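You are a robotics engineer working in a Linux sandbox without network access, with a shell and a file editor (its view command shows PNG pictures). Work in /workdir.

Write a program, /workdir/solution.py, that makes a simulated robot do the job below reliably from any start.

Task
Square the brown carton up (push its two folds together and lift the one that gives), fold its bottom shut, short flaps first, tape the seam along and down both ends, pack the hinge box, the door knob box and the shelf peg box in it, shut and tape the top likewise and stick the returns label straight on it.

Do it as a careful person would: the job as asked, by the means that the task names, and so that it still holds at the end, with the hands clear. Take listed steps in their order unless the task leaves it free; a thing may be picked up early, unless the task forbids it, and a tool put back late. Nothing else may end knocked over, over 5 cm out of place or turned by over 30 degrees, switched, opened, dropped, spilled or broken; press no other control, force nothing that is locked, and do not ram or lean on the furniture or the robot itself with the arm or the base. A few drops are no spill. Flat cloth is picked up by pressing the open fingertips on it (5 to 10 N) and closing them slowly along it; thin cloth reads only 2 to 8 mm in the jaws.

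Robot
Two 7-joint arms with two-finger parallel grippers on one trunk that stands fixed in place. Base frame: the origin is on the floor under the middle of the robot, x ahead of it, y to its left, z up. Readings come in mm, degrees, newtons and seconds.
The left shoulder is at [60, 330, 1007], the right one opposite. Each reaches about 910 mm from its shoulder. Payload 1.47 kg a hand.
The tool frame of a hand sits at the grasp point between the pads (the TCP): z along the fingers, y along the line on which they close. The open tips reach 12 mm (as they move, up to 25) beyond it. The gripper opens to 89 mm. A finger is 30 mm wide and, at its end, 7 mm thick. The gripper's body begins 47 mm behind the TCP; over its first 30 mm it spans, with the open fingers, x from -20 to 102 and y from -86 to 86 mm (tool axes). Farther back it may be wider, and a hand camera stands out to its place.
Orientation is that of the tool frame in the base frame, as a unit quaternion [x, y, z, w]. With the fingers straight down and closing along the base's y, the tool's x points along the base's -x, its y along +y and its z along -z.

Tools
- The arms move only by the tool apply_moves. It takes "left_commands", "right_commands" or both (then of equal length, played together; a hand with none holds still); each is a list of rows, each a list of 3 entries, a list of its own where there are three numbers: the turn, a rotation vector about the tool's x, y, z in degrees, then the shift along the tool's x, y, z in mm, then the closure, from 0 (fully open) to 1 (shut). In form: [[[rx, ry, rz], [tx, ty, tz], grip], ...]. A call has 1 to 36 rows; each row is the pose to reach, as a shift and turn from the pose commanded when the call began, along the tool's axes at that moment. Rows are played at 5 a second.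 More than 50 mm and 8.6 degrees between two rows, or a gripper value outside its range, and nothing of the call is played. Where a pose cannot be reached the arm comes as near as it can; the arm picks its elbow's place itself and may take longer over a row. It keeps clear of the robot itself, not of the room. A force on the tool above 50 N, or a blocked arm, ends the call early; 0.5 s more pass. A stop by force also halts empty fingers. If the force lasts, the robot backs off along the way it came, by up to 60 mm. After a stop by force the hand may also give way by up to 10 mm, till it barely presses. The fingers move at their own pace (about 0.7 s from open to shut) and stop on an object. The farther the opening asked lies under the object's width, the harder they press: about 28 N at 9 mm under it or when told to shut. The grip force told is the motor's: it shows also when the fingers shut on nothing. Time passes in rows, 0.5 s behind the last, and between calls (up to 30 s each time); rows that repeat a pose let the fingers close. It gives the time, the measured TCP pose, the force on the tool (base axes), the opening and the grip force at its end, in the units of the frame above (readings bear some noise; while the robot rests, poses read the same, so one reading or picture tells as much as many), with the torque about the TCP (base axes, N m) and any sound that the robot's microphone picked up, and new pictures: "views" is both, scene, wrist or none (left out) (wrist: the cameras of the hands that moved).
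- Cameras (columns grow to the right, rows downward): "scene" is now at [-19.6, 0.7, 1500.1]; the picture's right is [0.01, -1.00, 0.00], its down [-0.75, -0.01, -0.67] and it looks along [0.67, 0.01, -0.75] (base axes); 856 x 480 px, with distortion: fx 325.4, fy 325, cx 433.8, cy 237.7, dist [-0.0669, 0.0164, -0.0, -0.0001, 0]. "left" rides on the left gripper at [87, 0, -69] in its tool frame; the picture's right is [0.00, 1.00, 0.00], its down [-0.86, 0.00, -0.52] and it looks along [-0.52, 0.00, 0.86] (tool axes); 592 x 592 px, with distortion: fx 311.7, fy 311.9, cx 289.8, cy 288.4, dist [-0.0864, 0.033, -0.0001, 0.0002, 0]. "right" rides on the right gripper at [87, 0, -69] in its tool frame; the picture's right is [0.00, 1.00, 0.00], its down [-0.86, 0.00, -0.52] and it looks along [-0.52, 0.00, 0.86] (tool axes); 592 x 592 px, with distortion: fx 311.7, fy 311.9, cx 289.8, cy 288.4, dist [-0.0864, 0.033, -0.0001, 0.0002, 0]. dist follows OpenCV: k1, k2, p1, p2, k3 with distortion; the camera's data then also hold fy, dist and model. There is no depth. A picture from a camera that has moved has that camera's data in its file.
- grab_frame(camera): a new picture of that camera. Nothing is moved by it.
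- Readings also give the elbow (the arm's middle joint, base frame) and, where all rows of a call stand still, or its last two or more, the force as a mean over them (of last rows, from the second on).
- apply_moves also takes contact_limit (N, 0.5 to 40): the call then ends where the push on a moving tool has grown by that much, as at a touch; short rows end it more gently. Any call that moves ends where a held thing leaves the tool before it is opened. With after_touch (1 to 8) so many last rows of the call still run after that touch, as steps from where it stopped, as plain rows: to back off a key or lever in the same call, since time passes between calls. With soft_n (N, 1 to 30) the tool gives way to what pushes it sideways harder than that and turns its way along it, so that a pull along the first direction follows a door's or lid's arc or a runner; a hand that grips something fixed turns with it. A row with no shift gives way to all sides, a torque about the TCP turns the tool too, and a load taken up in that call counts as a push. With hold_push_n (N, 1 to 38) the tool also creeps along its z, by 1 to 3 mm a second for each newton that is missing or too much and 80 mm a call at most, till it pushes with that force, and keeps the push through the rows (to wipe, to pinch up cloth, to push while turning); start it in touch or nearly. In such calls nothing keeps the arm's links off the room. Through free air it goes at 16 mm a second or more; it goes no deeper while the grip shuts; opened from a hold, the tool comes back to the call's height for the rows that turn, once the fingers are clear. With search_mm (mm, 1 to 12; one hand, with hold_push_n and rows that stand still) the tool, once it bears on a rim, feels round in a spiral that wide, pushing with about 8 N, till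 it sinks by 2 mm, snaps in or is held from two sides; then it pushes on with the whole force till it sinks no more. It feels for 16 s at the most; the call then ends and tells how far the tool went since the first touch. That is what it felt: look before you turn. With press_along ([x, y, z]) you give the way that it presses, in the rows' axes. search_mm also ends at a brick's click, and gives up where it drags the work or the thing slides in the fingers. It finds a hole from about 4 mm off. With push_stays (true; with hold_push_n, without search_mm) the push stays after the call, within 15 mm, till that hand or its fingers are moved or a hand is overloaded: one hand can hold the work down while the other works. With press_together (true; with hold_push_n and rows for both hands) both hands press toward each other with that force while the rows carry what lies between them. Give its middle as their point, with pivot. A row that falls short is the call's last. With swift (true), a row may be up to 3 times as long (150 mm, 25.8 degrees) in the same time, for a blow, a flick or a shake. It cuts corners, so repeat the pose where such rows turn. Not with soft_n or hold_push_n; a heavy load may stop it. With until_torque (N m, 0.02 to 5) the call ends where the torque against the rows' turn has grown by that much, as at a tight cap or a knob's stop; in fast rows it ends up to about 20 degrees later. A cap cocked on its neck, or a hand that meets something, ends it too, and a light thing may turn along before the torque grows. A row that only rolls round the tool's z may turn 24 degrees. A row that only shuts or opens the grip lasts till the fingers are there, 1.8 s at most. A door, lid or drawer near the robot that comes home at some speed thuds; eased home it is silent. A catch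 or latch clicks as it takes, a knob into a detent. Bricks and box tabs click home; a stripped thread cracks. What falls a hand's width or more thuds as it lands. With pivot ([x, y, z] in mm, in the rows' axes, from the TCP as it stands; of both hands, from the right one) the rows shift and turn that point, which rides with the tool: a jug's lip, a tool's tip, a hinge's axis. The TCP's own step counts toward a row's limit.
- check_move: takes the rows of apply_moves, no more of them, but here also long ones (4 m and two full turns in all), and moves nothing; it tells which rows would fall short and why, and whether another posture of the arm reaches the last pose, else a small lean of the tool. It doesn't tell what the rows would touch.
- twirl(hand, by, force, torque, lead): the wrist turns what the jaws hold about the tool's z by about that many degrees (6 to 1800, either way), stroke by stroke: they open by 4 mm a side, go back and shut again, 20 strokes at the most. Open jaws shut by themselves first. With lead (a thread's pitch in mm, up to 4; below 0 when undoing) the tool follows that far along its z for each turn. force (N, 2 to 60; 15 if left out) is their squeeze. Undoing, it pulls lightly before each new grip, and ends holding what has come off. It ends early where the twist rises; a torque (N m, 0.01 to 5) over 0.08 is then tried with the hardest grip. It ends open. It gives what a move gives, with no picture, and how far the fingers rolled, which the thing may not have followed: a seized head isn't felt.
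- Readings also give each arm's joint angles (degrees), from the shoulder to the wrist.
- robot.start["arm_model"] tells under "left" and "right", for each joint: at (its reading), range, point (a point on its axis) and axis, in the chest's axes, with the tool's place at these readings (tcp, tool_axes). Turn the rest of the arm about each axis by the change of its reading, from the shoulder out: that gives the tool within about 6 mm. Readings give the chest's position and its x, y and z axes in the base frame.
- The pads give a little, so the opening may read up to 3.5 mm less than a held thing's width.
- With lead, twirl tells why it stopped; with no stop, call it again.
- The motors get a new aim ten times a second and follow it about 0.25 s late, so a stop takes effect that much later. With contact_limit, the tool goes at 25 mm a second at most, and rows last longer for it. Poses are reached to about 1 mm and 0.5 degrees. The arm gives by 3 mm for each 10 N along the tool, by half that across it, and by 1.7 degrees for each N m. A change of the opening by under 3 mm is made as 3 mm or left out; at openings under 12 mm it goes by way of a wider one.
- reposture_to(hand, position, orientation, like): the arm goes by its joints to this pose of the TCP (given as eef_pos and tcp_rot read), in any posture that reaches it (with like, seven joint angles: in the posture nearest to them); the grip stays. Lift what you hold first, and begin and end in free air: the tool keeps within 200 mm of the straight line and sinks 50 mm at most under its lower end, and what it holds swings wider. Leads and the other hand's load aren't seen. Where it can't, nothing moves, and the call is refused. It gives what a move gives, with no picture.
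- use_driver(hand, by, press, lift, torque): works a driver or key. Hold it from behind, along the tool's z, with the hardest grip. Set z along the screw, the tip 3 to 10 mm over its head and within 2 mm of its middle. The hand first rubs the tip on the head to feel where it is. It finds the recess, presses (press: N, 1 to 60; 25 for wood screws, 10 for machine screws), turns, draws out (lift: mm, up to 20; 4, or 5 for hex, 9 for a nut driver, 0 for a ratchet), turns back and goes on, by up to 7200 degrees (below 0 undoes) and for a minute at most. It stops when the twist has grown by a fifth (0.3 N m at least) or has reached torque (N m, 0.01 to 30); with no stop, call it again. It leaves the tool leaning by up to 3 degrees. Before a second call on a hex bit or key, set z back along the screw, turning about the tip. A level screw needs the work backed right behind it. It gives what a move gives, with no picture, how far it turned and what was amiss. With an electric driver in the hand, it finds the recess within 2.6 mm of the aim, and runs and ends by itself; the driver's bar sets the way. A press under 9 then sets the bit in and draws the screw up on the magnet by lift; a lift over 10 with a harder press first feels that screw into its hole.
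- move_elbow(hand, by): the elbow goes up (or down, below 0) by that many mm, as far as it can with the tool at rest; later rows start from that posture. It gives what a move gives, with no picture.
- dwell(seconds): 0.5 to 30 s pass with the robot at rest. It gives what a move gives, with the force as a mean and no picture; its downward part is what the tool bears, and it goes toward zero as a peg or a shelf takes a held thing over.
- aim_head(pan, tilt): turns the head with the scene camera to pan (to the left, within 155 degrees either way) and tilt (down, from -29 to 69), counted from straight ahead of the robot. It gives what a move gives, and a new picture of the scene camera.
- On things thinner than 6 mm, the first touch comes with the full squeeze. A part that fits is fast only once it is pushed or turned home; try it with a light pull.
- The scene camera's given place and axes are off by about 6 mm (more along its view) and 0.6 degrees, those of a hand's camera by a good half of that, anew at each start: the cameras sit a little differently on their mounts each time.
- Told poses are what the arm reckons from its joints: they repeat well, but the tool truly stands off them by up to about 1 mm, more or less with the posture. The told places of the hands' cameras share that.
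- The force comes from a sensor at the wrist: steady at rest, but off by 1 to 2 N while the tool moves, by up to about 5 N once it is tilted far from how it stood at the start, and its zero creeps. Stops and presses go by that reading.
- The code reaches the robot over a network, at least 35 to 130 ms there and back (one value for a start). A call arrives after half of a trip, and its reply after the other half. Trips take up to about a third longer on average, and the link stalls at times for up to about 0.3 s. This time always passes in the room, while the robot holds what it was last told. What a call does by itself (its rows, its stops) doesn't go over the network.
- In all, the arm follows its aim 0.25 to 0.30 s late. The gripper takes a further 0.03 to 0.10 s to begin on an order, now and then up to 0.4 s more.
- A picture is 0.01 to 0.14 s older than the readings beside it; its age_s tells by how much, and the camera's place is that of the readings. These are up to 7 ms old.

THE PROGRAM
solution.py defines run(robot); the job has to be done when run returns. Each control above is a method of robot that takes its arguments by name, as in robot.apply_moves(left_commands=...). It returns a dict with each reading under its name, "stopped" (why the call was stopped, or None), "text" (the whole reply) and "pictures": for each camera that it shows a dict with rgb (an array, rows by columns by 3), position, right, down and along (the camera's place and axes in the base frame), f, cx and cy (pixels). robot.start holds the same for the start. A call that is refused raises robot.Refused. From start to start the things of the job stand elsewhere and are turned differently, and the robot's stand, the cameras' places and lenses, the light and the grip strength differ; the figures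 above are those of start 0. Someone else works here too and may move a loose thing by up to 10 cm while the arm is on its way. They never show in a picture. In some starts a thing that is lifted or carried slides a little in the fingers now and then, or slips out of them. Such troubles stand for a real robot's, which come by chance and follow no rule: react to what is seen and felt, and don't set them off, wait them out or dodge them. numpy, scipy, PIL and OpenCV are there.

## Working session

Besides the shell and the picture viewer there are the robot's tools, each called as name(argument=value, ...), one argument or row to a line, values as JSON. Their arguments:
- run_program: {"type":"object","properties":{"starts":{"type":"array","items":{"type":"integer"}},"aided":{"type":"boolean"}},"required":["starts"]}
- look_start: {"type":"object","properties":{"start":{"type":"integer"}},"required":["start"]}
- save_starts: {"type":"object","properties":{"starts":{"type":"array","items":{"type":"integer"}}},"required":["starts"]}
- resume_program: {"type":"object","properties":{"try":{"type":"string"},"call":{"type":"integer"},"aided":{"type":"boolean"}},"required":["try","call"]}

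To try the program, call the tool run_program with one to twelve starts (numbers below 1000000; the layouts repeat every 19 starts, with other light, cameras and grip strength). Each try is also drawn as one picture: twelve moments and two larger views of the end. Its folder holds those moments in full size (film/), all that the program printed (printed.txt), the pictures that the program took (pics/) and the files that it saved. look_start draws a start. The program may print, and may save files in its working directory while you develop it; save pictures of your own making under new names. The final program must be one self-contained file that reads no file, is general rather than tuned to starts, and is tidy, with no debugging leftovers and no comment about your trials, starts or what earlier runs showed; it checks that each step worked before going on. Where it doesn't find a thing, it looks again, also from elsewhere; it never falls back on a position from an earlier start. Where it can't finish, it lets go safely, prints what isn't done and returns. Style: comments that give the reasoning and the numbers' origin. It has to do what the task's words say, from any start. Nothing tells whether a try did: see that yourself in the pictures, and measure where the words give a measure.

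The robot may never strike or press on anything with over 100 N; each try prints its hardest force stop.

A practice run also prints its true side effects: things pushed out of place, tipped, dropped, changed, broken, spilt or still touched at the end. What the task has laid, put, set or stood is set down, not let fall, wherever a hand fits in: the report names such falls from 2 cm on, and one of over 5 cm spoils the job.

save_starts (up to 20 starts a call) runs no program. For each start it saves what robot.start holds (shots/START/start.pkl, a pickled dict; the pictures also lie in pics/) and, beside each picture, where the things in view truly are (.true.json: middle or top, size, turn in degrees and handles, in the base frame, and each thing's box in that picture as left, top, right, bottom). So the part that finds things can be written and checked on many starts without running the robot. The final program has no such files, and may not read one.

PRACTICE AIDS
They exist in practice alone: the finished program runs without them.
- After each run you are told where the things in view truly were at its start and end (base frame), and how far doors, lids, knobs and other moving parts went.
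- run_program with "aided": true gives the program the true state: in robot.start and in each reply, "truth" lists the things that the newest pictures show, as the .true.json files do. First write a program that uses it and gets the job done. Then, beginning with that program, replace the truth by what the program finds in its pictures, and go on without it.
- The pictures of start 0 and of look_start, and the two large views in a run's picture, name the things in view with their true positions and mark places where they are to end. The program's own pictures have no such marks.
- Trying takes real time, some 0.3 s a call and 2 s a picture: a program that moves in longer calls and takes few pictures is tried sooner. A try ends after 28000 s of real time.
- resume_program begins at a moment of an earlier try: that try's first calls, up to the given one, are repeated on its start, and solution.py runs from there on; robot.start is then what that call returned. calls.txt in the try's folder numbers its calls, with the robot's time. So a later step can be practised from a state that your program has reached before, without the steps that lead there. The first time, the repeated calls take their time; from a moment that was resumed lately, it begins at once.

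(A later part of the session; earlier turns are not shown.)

```bash
cd /workdir && cat src/06_hands.py; sed -n 1,260p src/07_job.py
```

```text
# ---------------------------------------------------------------- how the hands meet the work

def leaning(towards, degrees, camera_side):
    """Fingers down, their tips ahead in a level direction."""
    return frame(towards * sin(degrees) - UP * cos(degrees), camera_side)


def riding(pose, thing, goal):
    """The way of a hand that keeps its hold while a thing slides and turns to a goal."""
    return [shifted(swung(pose, thing.place, UP, wrap(goal.yaw - thing.yaw) * share),
                    (goal.place - thing.place) * share) for share in np.linspace(0, 1, 9)]


def is_at(thing, goal, distance, degrees):
    return norm(thing.place - goal.place) < distance and abs(wrap(thing.yaw - goal.yaw)) < degrees


def squaring_ways(flat, left_tip, right_tip, give=0.7):
    """The left tips stay behind their fold; the right ones ride up with the fold that gives.
    Each arm gives way by `give` mm for each newton of the push."""
    ways = {LEFT: [], RIGHT: []}
    # The creases start at 16 to 24 N and need less as the lever grows. The fingers lean away
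    # from the rising walls, and both hands drift to the right to make room for the left one's
    # lean. The right tips stay in the notch of the corner: 8 lower, the step in the fingers'
    # backs would come to stand on the wall's edge.
    for skew, push, left_lean, right_lean in (
            (2.5, 29, 7, 8), (4, 29, 7, 8), (8, 26, 7, 8), (13, 17, 7, 8), (20, 12, 7, 8), (30, 9, 7, 10),
            (40, 7, 10, 15), (50, 4, 18, 20), (60, 3, 28, 25), (75, 1, 38, 30), (88, 0, 45, 35),
            (96, 0, 48, 35)):
        corner = flat.along * (SHORT * cos(skew) - SHORT) + UP * ((SHORT - 1.5) * sin(skew) - 5.2)
        drift = flat.along * 0.8 * SHORT * (1 - cos(skew))
        ways[LEFT].append(fingertips(
            left_tip + drift + flat.along * push * give + UP * (7 * sin(left_lean) - 0.8),
            leaning(flat.along, left_lean, -flat.across)))
        ways[RIGHT].append(fingertips(right_tip + drift + corner - flat.along * push * give,
                                      leaning(-flat.along, right_lean, flat.across)))
    return ways


def at_flap(hinge, out, fold, radius):
    """Where fingertips meet a flap, and its outer normal there. A flap that leans out
    is lifted by its edge, with the tips as far under that as when it stands upright."""
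    if fold < 0:
        return hinge + FLAP * (UP * cos(fold) - out * sin(fold)) - UP * (FLAP - radius), out
    return hinge + radius * (UP * cos(fold) - out * sin(fold)), out * cos(fold) + UP * sin(fold)


def pushing(place, normal, R):
    """Shut fingers on a face; their tips' edges lie 13 from the middle, and half the card is 2."""
    return fingertips(place + normal * (2 + 13 * abs(normal @ R[:, 0])), R)


def rearward(carton):
    """Back along the seam, but not quite: the wrist cannot turn the camera right at its shoulder."""
    return heading(carton.yaw + 196)


def short_flap_way(carton, rim, hand):
    """Card springs back by about 72 degrees, so a flap folded by 166 stays level. At the end the
    finger lies along the flap and presses on its hinge, which centres a carton that has slid."""
    out, now = -SIDE[hand] * carton.along, min(carton.state[4 if hand == LEFT else 5], 60)
    camera_side = rearward(carton) if hand == LEFT else out
    way = [pushing(*at_flap(carton.place + 112 * out + (rim - 3) * UP, out, fold,
                            np.interp(fold, (120, 166), (56, 51))),
                   leaning(-out, np.interp(fold, (0, 70, 115, 166), (0, 18, 18, 12)), camera_side))
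           for fold in np.linspace(now - 15, 166, 19)]
    return [*way, shifted(way[-1], 4 * out)]


def long_flap_ways(carton, rim):
    """The right hand folds its flap ahead. The left one, a little open, folds its own with the
    outer finger and ends astride the seam, so that it alone holds both flaps down."""
    def left(fold):
        place, normal = at_flap(carton.at(-75, 77, rim), carton.across, fold, 57)
        return fingertips(place + 2 * normal - 17 * carton.across + 4 * UP,
                          leaning(carton.along, 15, rearward(carton)), 34)

    def right(fold):
        return pushing(*at_flap(carton.at(-5, -77, rim), -carton.across, fold, 52),
                       leaning(carton.across, 35, -carton.across))

    start = np.minimum(carton.state[6:], 45) - 8
    keys = np.maximum([start, (-25, -25), (0, 0), (15, 15), (40, 45), (45, 90), (70, 94), (90, 94),
                       (97, 94)], start)
    folds = np.vstack([np.linspace(a, b, 5)[1:] for a, b in zip(keys, keys[1:]) if (a != b).any()])
    return {LEFT: [shifted(left(start[0]), 6 * carton.across), *map(left, folds[:, 0])],
            RIGHT: [shifted(right(start[1]), -6 * carton.across), *map(right, folds[:, 1])]}


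def on_wall(middle, hand, raised, up=UP, half=75):
    """Both open fingertips on a long wall of a carton that lies along x. The hand is raised
    from the wall's normal towards `up`, and rolls on the tips' edges, 13 from their middle."""
    inward = -SIDE[hand] * Y
    R = frame(inward * cos(raised) - up * sin(raised), inward * sin(raised) + up * cos(raised))
    return middle - inward * half + 13 * np.sign(raised) * (up - R[:, 0]) - 13 * R[:, 2], R, 0


def box_grasp(box, name, side, along=0):
    """Across its width, 15 down from its top; the lean lifts the camera clear of the rest."""
    _, _, width, height = BOXES[name]
    side = box.along * np.sign(box.along @ side)
    return fingertips(box.at(along, 0, BENCH + height - 15), leaning(side, 6, side), width + 22)


def pitch_of(R):
    """How far the fingers lean towards the camera's side."""
    return np.degrees(np.arctan2(R[2, 0], -R[2, 2]))


GUN_GRIP = gun_grip(35, 2)
LEG = 45        # how far down each end the roller goes


def gun_grasp(gun):
    axes = turn(UP, gun.yaw)
    return gun.at(0, 0, HANDLE_HEIGHT) + axes @ GUN_GRIP[0], axes @ GUN_GRIP[1], closure(53)


def taping_ways(grip, carton, top):
    """The tool's ways: down beyond the far end, up that wall and on to the top, along the seam
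    and over the near edge, down that wall, away, which cuts the tape, and up.

    Each point has the roller's middle along the seam and over the top, and how far the handle leans
    towards the robot. The roller's radius is 11.5; it gives by 2.2 mm for each newton from a wall,
    and by 0.8 from the top. It goes lightly over the far edge, where the flaps' ends make a step."""
    def pose(along, over, lean):
        nose = carton.along * sin(lean) - UP * cos(lean)
        axes = np.column_stack([nose, np.cross(nose, carton.across), -carton.across])
        return carton.at(along, 0, top + over) + axes @ (grip[0] - ROLLER), axes @ grip[1]

    return [[pose(*point) for point in track] for track in (
        [(190, 90, 30), (150, 20, 15), (140, -LEG, 8), (133, -LEG, 8)],
        [(110, -LEG, 8), (110, -4, 8), (110, 8, 15)],
        [(100, 8, 15), (92, 3, 17), (80, 2, 20), (45, 2, 25)],
        [(0, 2, 30), (-50, 2, 40), (-100, 2, 45), (-120, 2, 48), (-127, 2, 50), (-135, -3, 51),
         (-138, -8, 52), (-138, -18, 52)],
        [(-118, -18, 52), (-118, -LEG, 52)],
        [(-146, -LEG, 52), (-196, -43, 52), (-220, -20, 52)],
        [(-231, -3, 52), (-231, 77, 45)])]


def label_grip(along, pitch, side):
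    """Fingers along a label, one above it and one under it, the camera to its left or right."""
    return frame(along * cos(pitch) - UP * sin(pitch), side * np.cross(UP, along))


# ---------------------------------------------------------------- the job

SHUT = 95, 95, 90, 90       # the four flaps' folds
CARD = 1.5, 6               # what the jaws read on one flap


class Job:
    """The steps. Each starts from what it sees, so that it can be tried again, and checks its end."""

    def __init__(self, robot):
        self.robot, self.body = robot, Body(robot)
        self.mounts = {camera: np.zeros(6) for camera in (*HANDS, 'scene')}
        self.views, self.seen = [], None
        self.bench = self.gun = self.label = self.carton = None
        self.gun_home = self.gun_rest = None
        self.boxes, self.sites = {}, {}

    @property
    def rim(self):
        """The height of the standing carton's upper hinges."""
        return self.carton.corners()[0][:, 2].max()

    # ------------------------------------------------------------ looking

    def look(self, *cameras):
        return [View(self.robot.grab_frame(camera=camera)['pictures'][camera], self.mounts[camera])
                for camera in cameras]

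    def stand_back(self, target, *hands):
        """Takes the hands to their porches, open and pointing at a place, as their cameras then do."""
        self.body.travel({hand: [(PORCH[hand], frame(target - PORCH[hand], self.body.aim[hand][1][:, 0])
                                  @ turn(Y, 5), 0)] for hand in hands})

    def carton_views(self):
        """The carton from three sides; the pictures hold until it is handled."""
        if self.carton is not self.seen:
            self.stand_back(at_height(self.carton.place, BENCH + 90), *HANDS)
            self.views = self.look(LEFT, RIGHT, 'scene')
        return self.views

    def from_above(self, place, height):
        """A picture straight down, which shows a standing flap against the bench."""
        pose = camera_pose(at_height(place, height), place, self.body.outward(RIGHT, place))
        self.body.travel({RIGHT: [(*pose, 0)]})
        return self.look(RIGHT)

    def see_carton(self, *rivals, views=None):
        """Fits the carton as expected or in a rival shape; if none fits well, all round about too."""
        views = self.views = views or self.carton_views()
        shapes = [self.carton, *rivals]
        found = best_fit([shape.moved(*shape.state) for shape in shapes], views, 24)
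        if found.match < 0.45:
            found = best_fit([found] + [
                shape.moved(*(shape.place + 70 * heading(way))[:2], shape.yaw + twist)
                for shape in shapes for way in range(0, 360, 60) for twist in (-15, 15)], views, 40)
        require(found.match > 0.2, 'the carton is not seen')
        self.carton = self.seen = found
        return found

    def expect(self, *flaps):
        """Notes the folds that a move should have given the standing carton's flaps."""
        self.carton = self.carton.moved(*self.carton.state[:4], *flaps)

    def fixtures(self):
        return self.gun.put(GUN) + self.label.put(FEEDER)

    def locate(self, thing, views, taken):
        """Someone may have moved it meanwhile, so it is also searched for."""
        return best_fit([thing.moved(*thing.state), search(thing, views, self.bench, taken)], views, 10)

    def find_again(self, thing, views, taken=()):
        found = self.locate(thing, views, taken)
        require(found.match > 0.3, 'a thing is not seen where it lay, nor near by')
        return found

    def overviews(self):
        """Gives ever more pictures of the whole bench, from above and from the head."""
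        views = []
        for ahead, aside in ((530, 0), (600, 110), (470, -80)):
            ways = {hand: [] for hand in HANDS}
            for hand, way in ways.items():
                for roll in (0, 50, -50):
                    place = vec(ahead, -115 + SIDE[hand] * (265 + aside), 1190) + 60 * heading(roll)
                    way.append((*camera_pose(place, place - UP + 0.1 * heading(roll), heading(roll)), 0))
            self.body.travel(ways)
            for poses in zip(*ways.values()):
                self.body.move({hand: [pose] for hand, pose in zip(HANDS, poses)})
                views += self.look(*HANDS)
            self.stand_back(vec(620, -150, BENCH), *HANDS)
            views += self.look('scene')
            yield views

    def locate_gun(self, views):
        """After a fall it may lie on any side. Its handle alone looks alike on all of them."""
        gun = self.locate(tape_gun().moved(*self.gun.state[:3]), views, [])
        if gun.match > 0.6:
            return gun
        bar = Thing(lambda: [HANDLE + HANDLE_HEIGHT * UP], ['red'], (0, 0, 0), (15, 15, 8))
        handle = search(bar, views, self.bench, [])
        fallen = best_fit([fallen_gun(handle, twist, roll)
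                           for twist in (0, 180) for roll in (0, 90, 180, 270)], views)
        return fallen if abs(fallen.state[3]) > 45 and fallen.match > gun.match else gun

    def take_stock(self):
        """Finds the loose things anew, after trouble that may have scattered them."""
        for views in self.overviews():
            gun, *boxes = things = [self.locate_gun(views)] + [
                self.locate(box, views, self.fixtures()) for box in self.boxes.values()]
            if gun.match > 0.3:
                self.gun = gun
            self.boxes.update({name: box for name, box in zip(self.boxes, boxes) if box.match > 0.25})
            if min(thing.match for thing in things) > 0.35:
                break

    def survey(self):
        """Finds everything from above, and fits the cameras' mounts by what they all see."""
        self.robot.aim_head(pan=-12, tilt=50)
        mounts = [(self.mounts[hand], vec(2.5, 2.5, 2.5, 0.25, 0.25, 0.25)) for hand in HANDS]
        mounts.append((self.mounts['scene'], vec(4, 4, 7, 0.5, 0.5, 0.5)))
        for views in self.overviews():
            self.bench, taken, things = bench_top(views), [], []
            for thing in (tape_gun(), flat_carton(), label_sheet(FEEDER_TOP), *map(small_box, BOXES)):
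                things.append(search(thing, views, self.bench, taken))
                taken += things[-1].corners() if taken else things[-1].put(GUN)
            fit(things, views, 12, mounts)
            if min(thing.match for thing in things) > 0.4:
                break
        require(min(thing.match for thing in things) > 0.3, 'not all things are seen')
        self.gun, flat, self.label, *boxes = things
        self.boxes = dict(zip(BOXES, boxes))
        self.label.state[2] = wrap(self.label.yaw, 180)     # its free end is towards the robot

        def slots(guess):       # the dark slots between the flaps of the upper two walls
            points = [guess.at(-s, t, BENCH + 10)
                      for s in range(29, 46, 2) for t in (-110, -90, -70, 70, 90, 110)]
            return sum(view.shows('dark', points).sum() for view in views)

        self.carton = max(flat, flat.moved(*flat.place[:2], wrap(flat.yaw + 180)), key=slots)
        self.choose_sites()

    def choose_sites(self):
        """The wishes suit the arms best: folds to the left and right, seam towards the left arm."""
        def choose(site, wish, yaws, more=()):
            return site.choose(wish, yaws, self.fixtures() + list(more), self.bench, self.body.arms)

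        before_label = self.label.put([patch((-210, -100), (-55, 55))])     # the hand that takes it
        self.sites = {'squaring': choose(squaring_site(), self.carton.state, range(-100, -49, 6)),
                      'shearing': choose(shearing_site(), (605, -170, -80), range(-90, -59, 10)),
                      'taping': choose(taping_site(), (605, -170, -35), range(-55, -34, 4), before_label),
                      'packing': choose(packing_site(), (590, -130, 0), (0,))}

    # ------------------------------------------------------------ moves that several steps share

    def come_down(self, ways, height):
        """Brings the hands over their ways' starts and gently down to them."""
        self.body.travel({hand: [shifted(way[0], height * UP), *way] for hand, way in ways.items()})
        touched = self.body.move({hand: way[:1] for hand, way in ways.items()}, step=15, contact_limit=5)
        require(not touched, 'the fingers met something on their way down')

    def rise(self, height, *hands):
        """Up, and a little towards the shoulders, since the reach shortens with the height."""
        self.body.shift({hand: height * (UP - 0.15 * self.body.outward(hand, self.body.aim[hand][0]))
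                         for hand in hands}, step=30)

    def holds(self, widths, *hands):
        return all(widths[0] < self.body.width(hand) < widths[1] for hand in hands)

    def pinch(self, ways):
        """Takes upright flaps from above, at the starts of the ways."""
        self.come_down({hand: [(*way[0][:2], closure(40)), *way] for hand, way in ways.items()}, 55)
        self.body.grip(0, *ways)
        require(self.holds(CARD, *ways), 'the fingers missed a flap')

    def unpinch(self, *hands):
        self.body.grip(30, *hands)
        self.rise(70, *hands)

    def drag(self, hand, thing, goal, over, newtons):
        """Slides a thing to a goal under the fingertips, which start from a pose over it."""
        body = self.body
        self.come_down({hand: riding(over, thing, goal)}, 100)
        body.press(hand, newtons, body.force(hand))
        body.go(hand, *riding(body.aim[hand], thing, goal), step=10, swing=3)
        self.rise(100, hand)

    def let_go(self):
        """After trouble: sets a box down, frees the fingers, rises and puts the gun back."""
        body, self.seen = self.body, None
        body.settle(*HANDS)
        if LEFT in body.load:
            body.shift({LEFT: (BENCH - body.aim[LEFT][0][2]) * UP}, step=5, contact_limit=2)
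            del body.load[LEFT]
        for hand in HANDS:
            if hand not in body.load:
                body.grip(min(FULL_OPENING, body.width(hand) + 16), hand)
            with suppress(Shortfall):       # it may lie under the other arm
                self.rise(np.clip(1030 + 100 * (hand in body.load) - body.aim[hand][0][2], 0, 200), hand)
            if hand == LEFT and RIGHT in body.load:
                self.stand_back(at_height(self.carton.place, BENCH + 90), LEFT)
        if RIGHT in body.load:
            self.return_gun()

    # ------------------------------------------------------------ the small boxes

    def hindrances(self, name):
        others = [part for other, box in self.boxes.items() if other != name for part in box.corners()]
        return others + self.fixtures() + self.carton.corners()

    def roomiest(self, name, poses):
        """The first of the poses that leaves the left hand 8 of room, else the best one."""
        poses = map(self.body.arms[LEFT].within_reach, poses)
        return max(poses, key=lambda pose: min(8, hand_room(pose, self.hindrances(name))))

    def grasp_for(self, name, side):
        return self.roomiest(name, [box_grasp(self.boxes[name], name, side, along)
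                                    for along in (0, -7, 7, -14, 14)])

    def free_place(self, name, twists, needed=()):
        box = self.boxes[name]
        return parking_site().choose(box.state, box.yaw + vec(*twists), [*self.hindrances(name), *needed],
                                     self.bench, self.body.arms)

    def slide_free(self, name, site):
        """By its top, off the middle if that lies under the label's free end."""
        box, (_, length, width, height) = self.boxes[name], BOXES[name]
        sides = [turn(UP, roll) @ self.body.outward(LEFT, box.place)
                 for roll in (0, -40, 40, -80, 80, -120, 120)]
        spots = [box.at(s * length, t * width, BENCH + height + 20)
                 for s in (0, -0.35, 0.35) for t in (0, -0.4, 0.4)]
        over = self.roomiest(name, [fingertips(spot, leaning(side, 6, side), 16 * (spot is spots[0]))
                                    for spot in spots for side in sides])
        self.drag(LEFT, box, site, over, 4)
        self.boxes[name] = box.moved(*site.state)

    def reach_for_box(self, name, onward):
        """Brings the fingers down beside a box, such that the arm can follow onward(grasp).
        Gives the grasp, or None if the box had to be slid free first or has moved meanwhile."""
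        body, box = self.body, self.boxes[name]
        grasps = [grasp for grasp in (self.grasp_for(name, box.along), self.grasp_for(name, -box.along))
                  if pitch_of(grasp[1]) > 3 and abs(body.roll(LEFT, grasp)) < 150]
        roomy = [grasp for grasp in grasps if hand_room(grasp, self.hindrances(name)) >= 0]
        way = body.easiest(LEFT, [[shifted(grasp, 170 * UP), grasp, shifted(grasp, 210 * UP), *onward(grasp)]
                                  for grasp in roomy or grasps])
        body.travel({LEFT: way})
        for height in (55, 0, None):
            self.boxes[name] = self.find_again(self.boxes[name], self.look(LEFT), self.fixtures())
            grasp = self.grasp_for(name, way[0][1][:, 0])
            if height is None or not is_at(self.boxes[name], box, 20, 12):
                break
            site = box if roomy else self.free_place(name, [0])
            if not is_at(site, box, 15, 12):
                self.slide_free(name, site)
                return None
            body.go(LEFT, shifted(grasp, max(height, 22) * UP), step=25)
            body.go(LEFT, shifted(grasp, height * UP), step=15, contact_limit=4)
        if norm(body.pose(LEFT)[0] - grasp[0]) < 8:
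            return grasp
        self.rise(np.clip(900 - body.aim[LEFT][0][2], 0, 150), LEFT)
```

```bash
cd /workdir && sed -n 260,580p src/07_job.py
```

```text
        self.rise(np.clip(900 - body.aim[LEFT][0][2], 0, 150), LEFT)
        return None

    def take_box(self, name, onward):
        """Lifts a box. Gives a function for the tool's pose that has it stand at a place."""
        body = self.body
        grasp = next(filter(None, (self.reach_for_box(name, onward) for _ in range(4))), None)
        require(grasp, 'the fingers found no way down beside it')
        for width in BOXES[name][2:]:       # after a fall it may lie on its side
            body.grip(width - 6, LEFT)      # light enough for a card box
            if self.holds((width - 4, width + 3), LEFT):
                body.load[LEFT] = body.width(LEFT)
                break
        require(LEFT in body.load, 'it is not between the fingers')
        place, R = body.pose(LEFT)
        side, pitch = unit(np.cross(UP, R[:, 1])), pitch_of(R)
        foot = leaning(side, pitch, side).T @ (at_height(self.boxes[name].place, BENCH) - place) * (1, 0, 1)
        away = unit(self.boxes[name].place - self.label.place)       # from under the label's free end
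        body.go(LEFT, shifted(grasp[:2], 10 * UP), shifted(grasp[:2], 30 * UP + 15 * away), step=10)
        self.rise(180, LEFT)

        def setting(place, side, tilt=0):
            R = turn(side, tilt) @ leaning(side, pitch, side)
            return place - R @ foot, R

        return setting

    def set_box_down(self, pose):
        """From 22 over its place, more than it can have slid in the fingers, down to a touch."""
        body = self.body
        body.go(LEFT, shifted(pose, 22 * UP), step=20)
        touched = body.go(LEFT, shifted(pose, -12 * UP), step=3, contact_limit=1.5)
        require(touched, 'it came to rest on nothing')
        body.grip(body.load.pop(LEFT) + 8, LEFT)
        body.shift({LEFT: -35 * body.aim[LEFT][1][:, 2]}, step=10)

    def clear_the_way(self):
        """Moves aside the boxes that lie where the carton and the hands need room."""
        needed = [part for site in self.sites.values() for part in site.corners()]
        for name in BOXES:
            if least(room_round(needed + self.carton.corners()), self.boxes[name].corners())[0] > 12:
                continue
            box, site = self.boxes[name], self.free_place(name, (0, -30, 30, -60, 60, 90), needed)
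            setting = self.take_box(name, lambda grasp: riding(shifted(grasp, 160 * UP), box, site))
            pose = setting(at_height(site.place, BENCH), site.along * np.sign(
                site.along @ turn(UP, site.yaw - box.yaw) @ self.body.aim[LEFT][1][:, 0]))
            self.body.go(LEFT, shifted(pose, 160 * UP))
            self.set_box_down(pose)
            self.rise(110, LEFT)
            self.boxes[name] = self.find_again(box.moved(*site.state), self.look(LEFT), self.fixtures())
            require(is_at(self.boxes[name], site, 25, 181), f'the {name} is not where it was put')

    def pack(self, name, along, floor):
        """Lays a box across the carton; the hand tilts so that its body stays over the middle."""
        def over():
            return carton.at(0, 12, 960), leaning(-carton.across, 15, -carton.across)

        def way_over(start):    # half way the hand is half turned, the way round that the wrist allows
            half = turn(UP, (body.roll(LEFT, over()) - body.roll(LEFT, start)) / 2)
            return [(at_height((start[0] + over()[0]) / 2, 965), half @ start[1]), over()]

        body, carton = self.body, self.carton
        if least(room_round(carton.corners()[:1]), self.boxes[name].corners())[0] < -20:
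            del self.boxes[name]    # it has slipped from the fingers into the carton
            return
        self.stand_back(at_height(carton.place, BENCH + 90), RIGHT)
        setting = self.take_box(name, lambda grasp: [*way_over(grasp), shifted(over(), -180 * UP)])
        body.go(LEFT, *way_over(body.aim[LEFT]), step=30)
        carton = self.see_carton(views=self.look(RIGHT, 'scene'))
        pose = setting(carton.at(along, 6, floor), -carton.across, 5 * np.sign(along))
        body.go(LEFT, over(), (at_height(pose[0], 850), pose[1]), step=20)
        self.set_box_down(pose)
        body.go(LEFT, over())
        packed = carton.moved(*carton.at(along, 6, 0)[:2], carton.yaw + 90)
        face = [packed.at(s, t, floor + BOXES[name][3]) for s in range(-30, 31, 6) for t in range(-18, 19, 6)]
        require(self.look(LEFT)[0].shows(BOXES[name][0], face).mean() > 0.1, 'it is not seen in the carton')
        del self.boxes[name]

    # ------------------------------------------------------------ making up the carton

    def drag_flat(self, site):
        """Slides the flat carton under the open fingertips, by a sixth of a turn at most."""
        flat = self.carton
        goal = flat.moved(*site.place[:2], flat.yaw + np.clip(wrap(site.yaw - flat.yaw), -60, 60))
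        R = frame(-UP, flat.across * np.sign(flat.across[0]))
        self.drag(RIGHT, flat, goal, fingertips(flat.at(30, 0, BENCH + 22), R, FULL_OPENING), 8)
        self.carton = goal

    def see_opening(self):
        """How far the lying carton has opened; once squeezed, it may stay anywhere on the way."""
        carton = self.carton
        if len(carton.state) == 3:
            self.see_carton()
            return 0
        return self.see_carton(*[lying_tube(carton.at(along, 0, 0), carton.yaw, skew)
                                 for along, skew in ((-40, 3), (0, 3), (45, 40), (90, 40))]).state[3]

    def push_tube_back(self, site):
        """Pushes the upper right corner; the tube slides before its creases give."""
        tube, skew = self.carton, self.carton.state[3]
        lag = (tube.place - site.at(-35, 0, 0)) @ tube.along
        if lag > 45:
            corner = tube.at(LONG / 2 + SHORT * cos(skew), 0, BENCH + SHORT * sin(skew) - 5)
            way = [fingertips(corner + along * tube.along, leaning(-tube.along, 8, tube.across))
                   for along in (28, -lag, 30 - lag)]
            self.come_down({RIGHT: way}, 70)
            self.body.go(RIGHT, *way, step=8, contact_limit=10)
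            self.rise(120, RIGHT)
            self.carton = lying_tube(tube.at(-lag, 0, 0), tube.yaw, skew)

    def square_up(self):
        body, site = self.body, self.sites['squaring']
        for _ in range(5):
            skew, flat = self.see_opening(), self.carton
            if skew > 22:
                self.push_tube_back(site)
                return
            if skew:        # it has been squeezed, and has fallen back all but flat
                flat = self.carton = flat_carton().moved(*flat.at(SHORT / 2, 0, 0)[:2], flat.yaw)
            if skew > 6 or is_at(flat, site, 18, 8):
                break
            self.drag_flat(site)
        tips = {hand: flat.at(-SIDE[hand] * (FLAT_HALF + 19), 0, BENCH + 17) for hand in HANDS}
        ways = squaring_ways(flat, *[at_height(tips[hand], BENCH + 4) for hand in HANDS])
        self.come_down({hand: [fingertips(tips[hand], way[0][1]), *way] for hand, way in ways.items()}, 90)
        # The left tips stand on the bench. The right ones stay 5 over it, where they meet the
        # upper wall's whole edge, and push the carton against the left ones.
        for hand, lift in ((LEFT, 0.5), (RIGHT, 5)):
            body.shift({hand: -24 * UP}, step=1.5, contact_limit=2)
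            require(abs(body.tip(hand)[2] - BENCH) < 4.5, 'the fingertips did not reach the bench')
            body.shift({hand: lift * UP})
        unloaded = body.force(RIGHT)

        def push():
            return (body.force(RIGHT) - unloaded) @ flat.along

        body.shift({LEFT: 13 * flat.along}, step=3)
        require(body.shift({RIGHT: -35 * flat.along}, step=3, contact_limit=3), 'no fold was felt')
        tips = body.tip(LEFT), body.tip(RIGHT)
        self.carton = lying_tube(flat.at(-35, 0, 0), flat.yaw, 40)      # as it will spring back
        body.shift({hand: 15 * SIDE[hand] * flat.along for hand in HANDS}, step=3)
        require(push() > 8, 'the fingers slipped off the fold')
        ways = squaring_ways(flat, *tips, min(1, 15 / push()))
        body.move({hand: way[:4] for hand, way in ways.items()}, step=3)
        require(push() > 1.5, 'the fingers slipped off the fold')
        body.move({hand: way[4:] for hand, way in ways.items()}, step=6, swing=4)
        body.move({hand: way[:-6:-1] for hand, way in ways.items()}, step=10, swing=5, contact_limit=12)
        body.shift({LEFT: -8 * flat.along, RIGHT: 30 * flat.along}, step=6)
        body.shift({LEFT: -20 * flat.along + 60 * UP, RIGHT: 20 * flat.along + 10 * UP}, step=15)
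        self.rise(130, *HANDS)
        require(self.see_opening() > 22, 'the carton has not opened')
        self.push_tube_back(site)

    def stand_up(self):
        """Lifts the upper wall's near flap, so that the carton comes to stand on its far flaps."""
        body, site, skew = self.body, self.sites['shearing'], self.carton.state[3]
        middle = site.at(0, 77, 0) - 77 * heading(site.yaw + skew)
        standing = standing_carton(BOTTOM_RIM, middle, site.yaw, skew)
        tube = self.see_carton(standing)
        if len(tube.state) > 4:
            return
        skew = tube.state[3]
        height = SHORT * sin(skew) + 4
        # slantwise from the left, and from above, which keeps the wrist off the bench
        level = frame(tube.across * cos(39) + tube.along * sin(39), tube.along)
        start = tube.at(SHORT * cos(skew) - 80, -121, BENCH + height), turn(tube.along, -22) @ level
        way = []
        for angle in range(10, 91, 5):      # 248 from the pinch to the far flaps' edges
            place = start[0] + (site.at(-80, 77, 0) - start[0]) * angle / 90
            z = BENCH + 248 * sin(angle) + height * cos(angle) + 15 * sin(angle) ** 0.5
            way.append((at_height(place, z), turn(UP, wrap(site.yaw - tube.yaw) * angle / 90)
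                        @ turn(tube.along, -max(angle, 22)) @ level))
        before = (*shifted(start, -60 * start[1][:, 2]), closure(36))
        self.come_down({LEFT: [before, start, *way]}, 100)
        require(not body.go(LEFT, start, step=15, contact_limit=4), "the fingers met the flap's edge")
        body.go(LEFT, (*shifted(start, 16 * UP), 1), step=5)
        body.grip(0, LEFT)
        require(self.holds(CARD, LEFT), 'the fingers missed the flap')
        body.go(LEFT, *way, step=20)
        require(self.holds(CARD, LEFT), 'the flap slipped out')
        body.shift({LEFT: -24 * UP}, step=3, contact_limit=2)
        self.unpinch(LEFT)
        self.carton = standing
        require(len(self.see_carton(tube).state) > 4, 'the carton does not stand')

    def shear(self):
        """Leans the walls over the other way by as much as they spring back, till they stay square."""
        body, carton = self.body, self.see_carton()
        skew = carton.state[3]
        far = at_height(carton.place + 77 * heading(carton.yaw + skew), BENCH + 228)

        def near(angle):
            return fingertips(far - 154 * heading(carton.yaw + angle) + 55 * carton.along,
                              leaning(-carton.along, 30, -carton.along))

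        hold = fingertips(far - 64 * carton.along, leaning(carton.along, 39, carton.along))
        if abs(skew - 90) > 5:
            beyond = 154 if skew < 90 else 45
            way = [near(angle) for angle in np.r_[np.linspace(skew, beyond, 20), np.linspace(beyond, 90, 10)]]
            self.pinch({LEFT: [hold], RIGHT: way})
            body.go(RIGHT, *way, step=15)
            self.unpinch(*HANDS)
            self.carton = standing_carton(self.rim, far - 77 * carton.across, carton.yaw)
            skew = self.see_carton().state[3]
        require(abs(skew - 91) < 9, 'the carton is not square')

    def bring_to_taping(self):
        """Slides it by its short flaps, turned short by the 6 degrees that folding turns it on."""
        carton, site = self.see_carton(), self.sites['taping']
        goal = carton.moved(*site.place[:2], site.yaw - 5)
        ways = {}
        for hand in HANDS:      # the fingers lean away from the shoulder, which lengthens the reach
            place = carton.at(-SIDE[hand] * 112, 0, self.rim + 45)
            lean = 20 * self.body.outward(hand, place) @ carton.across
            ways[hand] = riding(fingertips(place, leaning(carton.across, lean, -SIDE[hand] * carton.across)),
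                                carton, goal)
        self.pinch(ways)
        self.body.move(ways, step=20, swing=5)
        self.unpinch(*HANDS)
        self.carton = goal
        require(is_at(self.see_carton(), goal, 25, 10), 'the carton has not come along')

    def fold_short_flaps(self):
        body, carton = self.body, self.see_carton()
        ways = {hand: short_flap_way(carton, self.rim, hand) for hand in HANDS}
        self.come_down(ways, 45)
        body.move(ways, step=15)
        body.shift({hand: 8 * SIDE[hand] * carton.along for hand in HANDS})
        body.shift({hand: 80 * UP + 20 * SIDE[hand] * carton.along for hand in HANDS}, step=15)
        self.rise(110, *HANDS)
        self.expect(95, 95)
        views = self.carton_views() + self.from_above(carton.place, self.rim + 300)
        carton = self.see_carton(views=views)
        for end in (-112, 112):     # from above, a flap that still stood would hide the bench beyond it
            blade = [carton.at(end, t, self.rim + z) for t in range(-50, 51, 10) for z in (45, 55, 65)]
            if views[-1].shows('card', blade).mean() > 0.75:
                self.expect(0, 0)
                raise Trouble('a short flap still stands')

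    # ------------------------------------------------------------ taping

    def slide_gun_home(self):
        """Pinches its handle from above, and slides it by a quarter turn at most."""
        body, gun, home = self.body, self.gun, self.gun_home
        goal = gun.moved(*home.place[:2], gun.yaw + np.clip(wrap(home.yaw - gun.yaw), -90, 90))
        place = gun.at(30, 0, max(gun.corners()[0][:, 2].mean() + 6, BENCH + 32))
        sides = (-1,) if gun.corners()[1][:, 2].max() > BENCH + 70 else (1, -1)     # clear of a roll on edge
        ways = [riding((place, frame(-UP, side * gun.along)), gun, goal) for side in sides]
        self.handle_gun(body.easiest(RIGHT, ways), -UP)

    def roll_gun_back(self):
        """Twists it by its handle beyond the point where it tips on to its next side."""
        gun, handle = self.gun, self.gun.corners()[0].mean(0)
        # the lift keeps the lower finger's knuckle off the bench
        twist, lift = {1: (-55, 22), 2: (-78, 42), 3: (55, 22)}[round(gun.state[3] / 90)]
        grasp = gun.at(12, 0, max(handle[2] + 4, BENCH + 32)), gun_grasp(gun)[1]
        way = [shifted(swung(grasp, handle, gun.along, twist * share), lift * share * UP)
               for share in np.linspace(0, 1, 6)]
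        self.handle_gun(way, way[-1][1][:, 2])

    def handle_gun(self, way, inward):
        body = self.body
        self.come_down({RIGHT: [(*way[0], closure(60)), *way]}, 120)
        body.grip(0, RIGHT)
        require(self.holds((17, 36), RIGHT), 'the fingers missed the handle')
        body.go(RIGHT, *way, step=8, swing=4)
        body.grip(46, RIGHT)
        body.shift({RIGHT: -50 * inward}, step=10)
        self.rise(200, RIGHT)
        self.take_stock()

    def right_gun(self):
        """After a fall it may lie on any side, and where the hand cannot come at it from behind."""
        for _ in range(6):
            grasp = gun_grasp(self.gun)
            lean = angle_between(grasp[1], self.body.arms[RIGHT].within_reach(grasp)[1])
            if self.gun_home and (lean > 1 or not is_at(self.gun, self.gun_home, 200, 55)):
                self.slide_gun_home()
            elif len(self.gun.state) > 3:
                self.roll_gun_back()
            else:
                return
        raise Trouble('the gun does not lie ready')

    def take_gun(self):
        body, grasp = self.body, gun_grasp(self.gun)
        body.travel({RIGHT: [shifted(grasp, 170 * UP), grasp, shifted(grasp, 250 * UP)]})
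        for _ in range(7):
            self.gun = self.find_again(self.gun, self.look(RIGHT))
            grasp = gun_grasp(self.gun)
            off = body.aim[RIGHT][0] - grasp[0]
            if norm(off[:2]) > 12:
                body.go(RIGHT, shifted(body.aim[RIGHT], (150 - off[2]) * UP), shifted(grasp, 150 * UP))
            elif off[2] > 70:
                body.go(RIGHT, shifted(grasp, 55 * UP), step=25)
            else:
                break
        body.go(RIGHT, shifted(grasp, 22 * UP), shifted(grasp, -8 * UP), step=3, contact_limit=2)
        require(norm(body.pose(RIGHT)[0] - grasp[0]) < 7, 'the palm did not meet the handle')
        body.grip(0, RIGHT)
        require(self.holds((18, 25), RIGHT), 'the handle is not between the fingers')
        body.load[RIGHT] = body.width(RIGHT)
        self.gun_home = self.gun_home or self.gun       # also after a fall it goes back to its place
        self.gun_rest = riding(body.pose(RIGHT), self.gun, self.gun_home)[-1]

    def see_grip(self):
        """The gun may have slid in the fingers, and each degree of droop puts the tape 3.6 off the seam."""
        gun = best_fit([held_gun(self.body.pose(RIGHT), z) for z in (-1, 12)], self.look(RIGHT), 14)
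        require(gun.match > 0.6, 'the gun sits askew in the fingers')
        return gun_grip(*gun.state[4:])

    def return_gun(self):
        body, rest = self.body, self.gun_rest
        body.travel({RIGHT: [shifted(rest, 200 * UP), rest]})
        body.go(RIGHT, shifted(rest, 40 * UP), step=25)
        body.go(RIGHT, shifted(rest, -6 * UP), step=3, contact_limit=3)
        del body.load[RIGHT]
        self.gun, self.gun_home = self.gun_home, None
        body.grip(53, RIGHT)
        body.shift({RIGHT: 170 * UP}, step=30)
```

```bash
cd /workdir && sed -n 580,850p src/07_job.py
```

```text
    def shut_and_tape(self):
        self.right_gun()
        if min(self.carton.state[6:]) > 68 and not self.tape_fault():
            if self.gun_home:       # the gun has slipped on its way back
                self.take_gun()
                self.rise(200, RIGHT)
                self.return_gun()
            return
        body, carton, top = self.body, self.see_carton(), self.rim + 2
        ways = long_flap_ways(carton, self.rim)
        self.come_down(ways, 60 - min(0, *carton.state[6:]) * 0.6)
        unloaded = body.force(LEFT)
        require(not body.move(ways, step=15, contact_limit=20), 'the long flaps do not give')
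        body.shift({RIGHT: 100 * UP - 60 * carton.across})
        body.press(LEFT, 12, unloaded)
        self.carton = carton.moved(*carton.place[:2], carton.yaw + 4, carton.state[3], *SHUT)
        self.stand_back(at_height(carton.place, top - 40), RIGHT)
        views = self.look(RIGHT, 'scene') + self.from_above(carton.at(130, -30, 0), top + 290)
        carton = self.see_carton(views=views)
        require(min(carton.state[6:]) > 75, 'the long flaps are not down')

        self.take_gun()
        body.press(LEFT, 12, unloaded)      # a touch of one hand takes the push out of both
        body.shift({RIGHT: 50 * UP}, step=8)
        body.shift({RIGHT: 200 * UP}, step=25)
        body.travel({RIGHT: sum(taping_ways(GUN_GRIP, carton, top), [])})
        down, far_end, first_stretch, seam, near_end, tear_off, up = taping_ways(self.see_grip(), carton, top)

        def roll(way, inward, newtons):
            """The tape sticks only where the roller presses, so it feels for each wall, and goes
            on from where it has found it."""
            body.press(RIGHT, newtons, weight, inward)
            felt = inward * (inward @ (body.aim[RIGHT][0] - way[0][0]))
            body.go(RIGHT, *[shifted(pose, felt) for pose in way], step=5)

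        body.go(RIGHT, *down, step=15, swing=4)
        weight = body.force(RIGHT)
        roll(far_end, -carton.along, 7.5)       # a new strip takes from about 4 N on
        body.go(RIGHT, *first_stretch, step=4)
        # The tape now holds the flaps; the left hand makes way, and holds the carton against the roller.
        body.shift({LEFT: 70 * UP - 10 * carton.along + 20 * carton.across})
        R = frame(0.3 * carton.along - carton.across - 1.1 * UP, carton.along)
        self.come_down({LEFT: [fingertips(carton.at(-30, 58, top + 18), R)]}, 50)
        body.press(LEFT, 11, body.force(LEFT))
        body.go(RIGHT, *seam, step=6)
        for _ in range(6):      # it is still on the top if the carton has slid along
            if body.force(RIGHT)[2] - weight[2] > 6:
                body.shift({RIGHT: -10 * carton.along}, step=5)
        weight = body.force(RIGHT)
        roll(near_end, carton.along, 6)
        with suppress(Shortfall):       # the robot keeps the hand clear of the left forearm
            body.go(RIGHT, *tear_off, step=10)
        body.shift({LEFT: 60 * UP - 25 * carton.along})
        self.stand_back(at_height(carton.place, top - 40), LEFT)
        body.go(RIGHT, *up, step=15)
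        self.return_gun()
        self.seen = None
        fault = self.tape_fault()
        require(not fault, fault)

    def tape_fault(self):
        """Says what is amiss with the tape, if anything."""
        carton, top = self.see_carton(), self.rim + 2
        if min(carton.state[6:]) < 68:      # loose, they spring back to about 53
            return 'the flaps have sprung open'
        # from beyond the far end the camera, which is tilted towards the fingers, sees that wall
        pose = fingertips(carton.at(165, 0, top + 35), leaning(carton.along, 12, carton.along), FULL_OPENING)
        self.body.travel({RIGHT: [shifted(pose, 60 * UP), pose]})
        self.body.go(RIGHT, pose)
        views = self.views + self.look(RIGHT)
        self.rise(70, RIGHT)
        strips = {'along the seam': (UP, [carton.at(s, 0, top) for s in range(-100, 101, 10)])}
        for end, side in (('near', -1), ('far', 1)):
            strips[f'down the {end} end'] = side * carton.along, [
                carton.at(side * 114, 0, top - z) for z in range(12, 37, 4)]

        def contrast(view, strip):      # 0.2 in the shade and 1 in the light, if it covers both flaps
            return np.min([np.mean([view.warmth(strip + side * t * carton.across)
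                                    - view.warmth(strip + side * (t + 38) * carton.across)
                                    for t in (7, 10, 13)], axis=0) for side in (-1, 1)], axis=0)

        for where, (normal, strip) in strips.items():
            seen = [contrast(view, strip) > 0.08 for view in views
                    if unit(view.camera()[0] - strip[0]) @ normal > 0.2]
            if np.any(seen, axis=0).mean() < 0.85:
                return f'no tape is seen {where}'
        return None

    # ------------------------------------------------------------ the other way up

    def is_turned_over(self):
        """Its outline is the same either way up; the tape's leg on the near wall tells which."""
        carton = self.see_carton(self.carton.moved(*self.sites['packing'].state))
        high, low = self.views[-1].warmth([carton.at(-114, 0, z) for z in (BOTTOM_RIM - 25, BENCH + 25)])
        rim, flaps = (TOP_RIM, (0, 0, 0, 0)) if low > high else (BOTTOM_RIM, SHUT)
        self.carton = self.seen = standing_carton(rim, carton.place, carton.yaw, carton.state[3], flaps)
        return low > high

    def turn_over(self):
        """Between the hands' open fingertips it is turned along x, lifted and rolled end over end."""
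        if self.is_turned_over():
            return
        body, carton, site = self.body, self.carton, self.sites['packing']
        middle = at_height(carton.place, BENCH + 112)       # just over the lower flaps' hinges
        aloft = at_height(site.place, BENCH + 212)

        def turning(hand, yaw, gap=0):      # one fingertip, 51 from the middle, pushes it round
            shift = SIDE[hand] * (51 * (X - heading(yaw)) + (79 + gap) * heading(yaw + 90))
            return on_wall(middle + shift, hand, 45, half=0)

        ways = {hand: [turning(hand, carton.yaw, 25),
                       *[turning(hand, yaw) for yaw in np.linspace(carton.yaw, 0, 8)],
                       on_wall(middle, hand, 45), on_wall(middle + 100 * UP, hand, 45),
                       *[on_wall(aloft, hand, raised) for raised in np.linspace(45, 0, 9)],
                       *[on_wall(aloft, hand, 0, turn(Y, roll) @ UP) for roll in range(6, 181, 6)],
                       *[on_wall(aloft, hand, raised, -UP) for raised in np.linspace(-5, -65, 11)],
                       on_wall(aloft - 125 * UP, hand, -65, -UP)] for hand in HANDS}
        self.come_down(ways, 130)
        body.move({hand: way[1:10] for hand, way in ways.items()}, step=6)
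        body.move({hand: way[10:] for hand, way in ways.items()}, step=25)
        body.shift({hand: -22 * UP for hand in HANDS}, step=4)
        body.shift({hand: 20 * SIDE[hand] * Y for hand in HANDS}, step=7)
        self.rise(170, *HANDS)
        self.seen = None
        require(self.is_turned_over(), 'the carton has not turned over')

    def spread_long_flaps(self):
        """Bent out by 102 they stay at about 45, which leaves the gripper room. The light carton
        would follow the finger, so the other hand holds it back from inside, as low as it can."""
        for hand, other in (HANDS, HANDS[::-1]):
            carton = self.see_carton()
            folds, out = dict(zip(HANDS, carton.state[6:])), SIDE[hand] * carton.across
            if folds[hand] < -35:
                continue
            hinge = carton.at(0, 0, self.rim + 2) + 77 * out
            way = [pushing(hinge + 55 * (UP * cos(fold) - out * sin(fold)),
                           -out * cos(fold) - UP * sin(fold), leaning(-out, 20, out))
                   for fold in np.r_[np.linspace(folds[hand] + 16, -102, 14), np.linspace(-90, -20, 7)]]
            height = -12 if folds[other] < -35 else 18      # on the wall, or low on its upright flap
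            stop = pushing(hinge - 152 * out + height * UP, out, leaning(out, 6, -out))
            ways = {hand: way, other: [shifted(stop, 14 * out)] + [stop] * (len(way) - 1)}
            self.come_down(ways, 95)
            self.body.move(ways, step=15)
            self.body.shift({other: 10 * out})
            self.rise(120, *HANDS)
            self.expect(*carton.state[4:6], *{**folds, hand: -45}.values())
            self.see_carton(carton)
        require(max(self.carton.state[6:]) < -25, 'the flaps have not stayed apart')

    # ------------------------------------------------------------ the label

    def stick_label(self):
        """Takes it by its free end, sets its far end down and lays it back along the seam."""
        body, carton, top = self.body, self.see_carton(), self.rim + 2

        def over(along, height, side, opening=0):
            R = label_grip(carton.along, 45, side)
            return fingertips(carton.at(along, -34, top + height), R, opening)

        def grasp(side):
            return fingertips(self.label.at(-43, 0, FEEDER_TOP), label_grip(self.label.along, 25, side), 30)

        def laying(side):       # 97 from the fingertips to the far end, which stays where it first touches
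            return ([over(0, height, side) for height in (150, 95, 78)]
                    + [over(57 - 97 * cos(slope), 97 * sin(slope), side) for slope in (40, 25, 12)])

        way = body.easiest(LEFT, [[shifted(grasp(side), -60 * self.label.along + 150 * UP), grasp(side),
                                   shifted(grasp(side), 180 * UP), *laying(side), over(-110, 80, side)]
                                  for side in (1, -1)])
        side = np.sign(way[0][1][:, 0] @ self.label.across)
        body.travel({LEFT: way})
        label = self.find_again(self.label, self.look(LEFT, 'scene'))
        require(is_at(label, self.label, 120, 181), 'the label is no longer on its feeder')
        self.label = label.moved(*label.place[:2], wrap(label.yaw, 180))
        pose, ahead = grasp(side), self.label.along
        body.go(LEFT, shifted(pose, -60 * ahead + 15 * UP), step=25)
        touched = body.go(LEFT, shifted(pose, -25 * ahead), pose, step=8, contact_limit=4)
        require(not touched, 'the fingers met the feeder')
        body.grip(0, LEFT)
        require(self.holds((0.1, 4), LEFT), 'the label is not between the fingers')
        body.go(LEFT, *[shifted(pose[:2], along * ahead + height * UP)      # peels it off its liner
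                        for along, height in ((0, 10), (8, 30), (25, 60), (30, 100), (0, 180))], step=10)
        body.go(LEFT, laying(side)[0], step=25)
        body.go(LEFT, *laying(side)[1:], step=6)
        body.go(LEFT, over(-40, 14, side, 14), step=3)
        body.grip(14, LEFT)
        body.go(LEFT, over(-70, 15, side, 14), step=3)
        body.go(LEFT, over(-110, 80, side, 14), step=10)
        self.seen = None
        self.see_label()

    def see_label(self):
        carton = self.see_carton()
        label = label_sheet(self.rim + 2).moved(*carton.at(0, -34, 0)[:2], carton.yaw)
        label = self.find_again(label, self.views, self.fixtures())
        require(is_at(label, carton, 60, 181), 'the label is not on the carton')
        return label

    def press_label(self):
        body, label, carton, top = self.body, self.see_label(), self.carton, self.rim + 2
        along = label.along * np.sign(label.along @ carton.along)
        dabs = [fingertips(at_height(label.place, top + 14) + s * along, leaning(along, 8, along), 40)
                for s in (42, 14, -14, -42)]
        self.come_down({RIGHT: dabs}, 80)
        for dab in dabs:
            body.go(RIGHT, dab)
            body.shift({RIGHT: -24 * UP}, step=3, contact_limit=5)
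            body.go(RIGHT, dab)
        self.rise(80, RIGHT)
        self.seen = None
        require(abs(wrap(self.see_label().yaw - self.carton.yaw, 180)) < 6, 'the label lies askew')

    def steps(self):
        def closing(end):
            return [(f'turning the carton to shut its {end}', self.bring_to_taping),
                    (f"folding the {end}'s short flaps", self.fold_short_flaps),
                    (f'shutting and taping the {end}', self.shut_and_tape)]

        # Two boxes lie side by side on the short flaps, 9 over the bench; the third lies on them.
        # They stay within 56 of the middle, since the top's short flaps swing in that far; so the
        # inner finger meets the first box's top when the second is within 10 of its place.
        return [('finding the things', self.survey),
                ('clearing room for the carton', self.clear_the_way),
                ('squaring the carton up', self.square_up),
                ('standing it up', self.stand_up),
                ('setting its walls square', self.shear),
                *closing('bottom'),
                ('turning it over', self.turn_over),
                ('spreading its flaps', self.spread_long_flaps),
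                ('packing the hinge box', lambda: self.pack('hinge box', -29, BENCH + 9)),
                ('packing the door knob box', lambda: self.pack('door knob box', 30, BENCH + 9)),
                ('packing the shelf peg box', lambda: self.pack('shelf peg box', 0, BENCH + 45)),
                *closing('top'),
                ('sticking the label on', self.stick_label),
                ('pressing the label down', self.press_label)]


def attempt(robot, text, action):
    try:
        action()
        return True
    except (Trouble, robot.Refused) as trouble:
        print(f'Trouble in {text}: {trouble}')
        return False


def persist(robot, job, text, step):
    """Tries a step again after trouble, as long as the hands get free."""
    for _ in range(8):
        if attempt(robot, text, step):
            return True
        risen = any(attempt(robot, 'letting go', job.let_go) for _ in range(3))
        if job.body.load:
            break
        if risen and job.sites:
            attempt(robot, 'looking round', job.take_stock)
    return False


def run(robot):
    job = Job(robot)
    steps = job.steps()
    for index, (text, step) in enumerate(steps):
        if not persist(robot, job, text, step):
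            print('Not done:', '; '.join(text for text, _ in steps[index:]))
            return
    print('The carton is packed, taped and labelled.')
```

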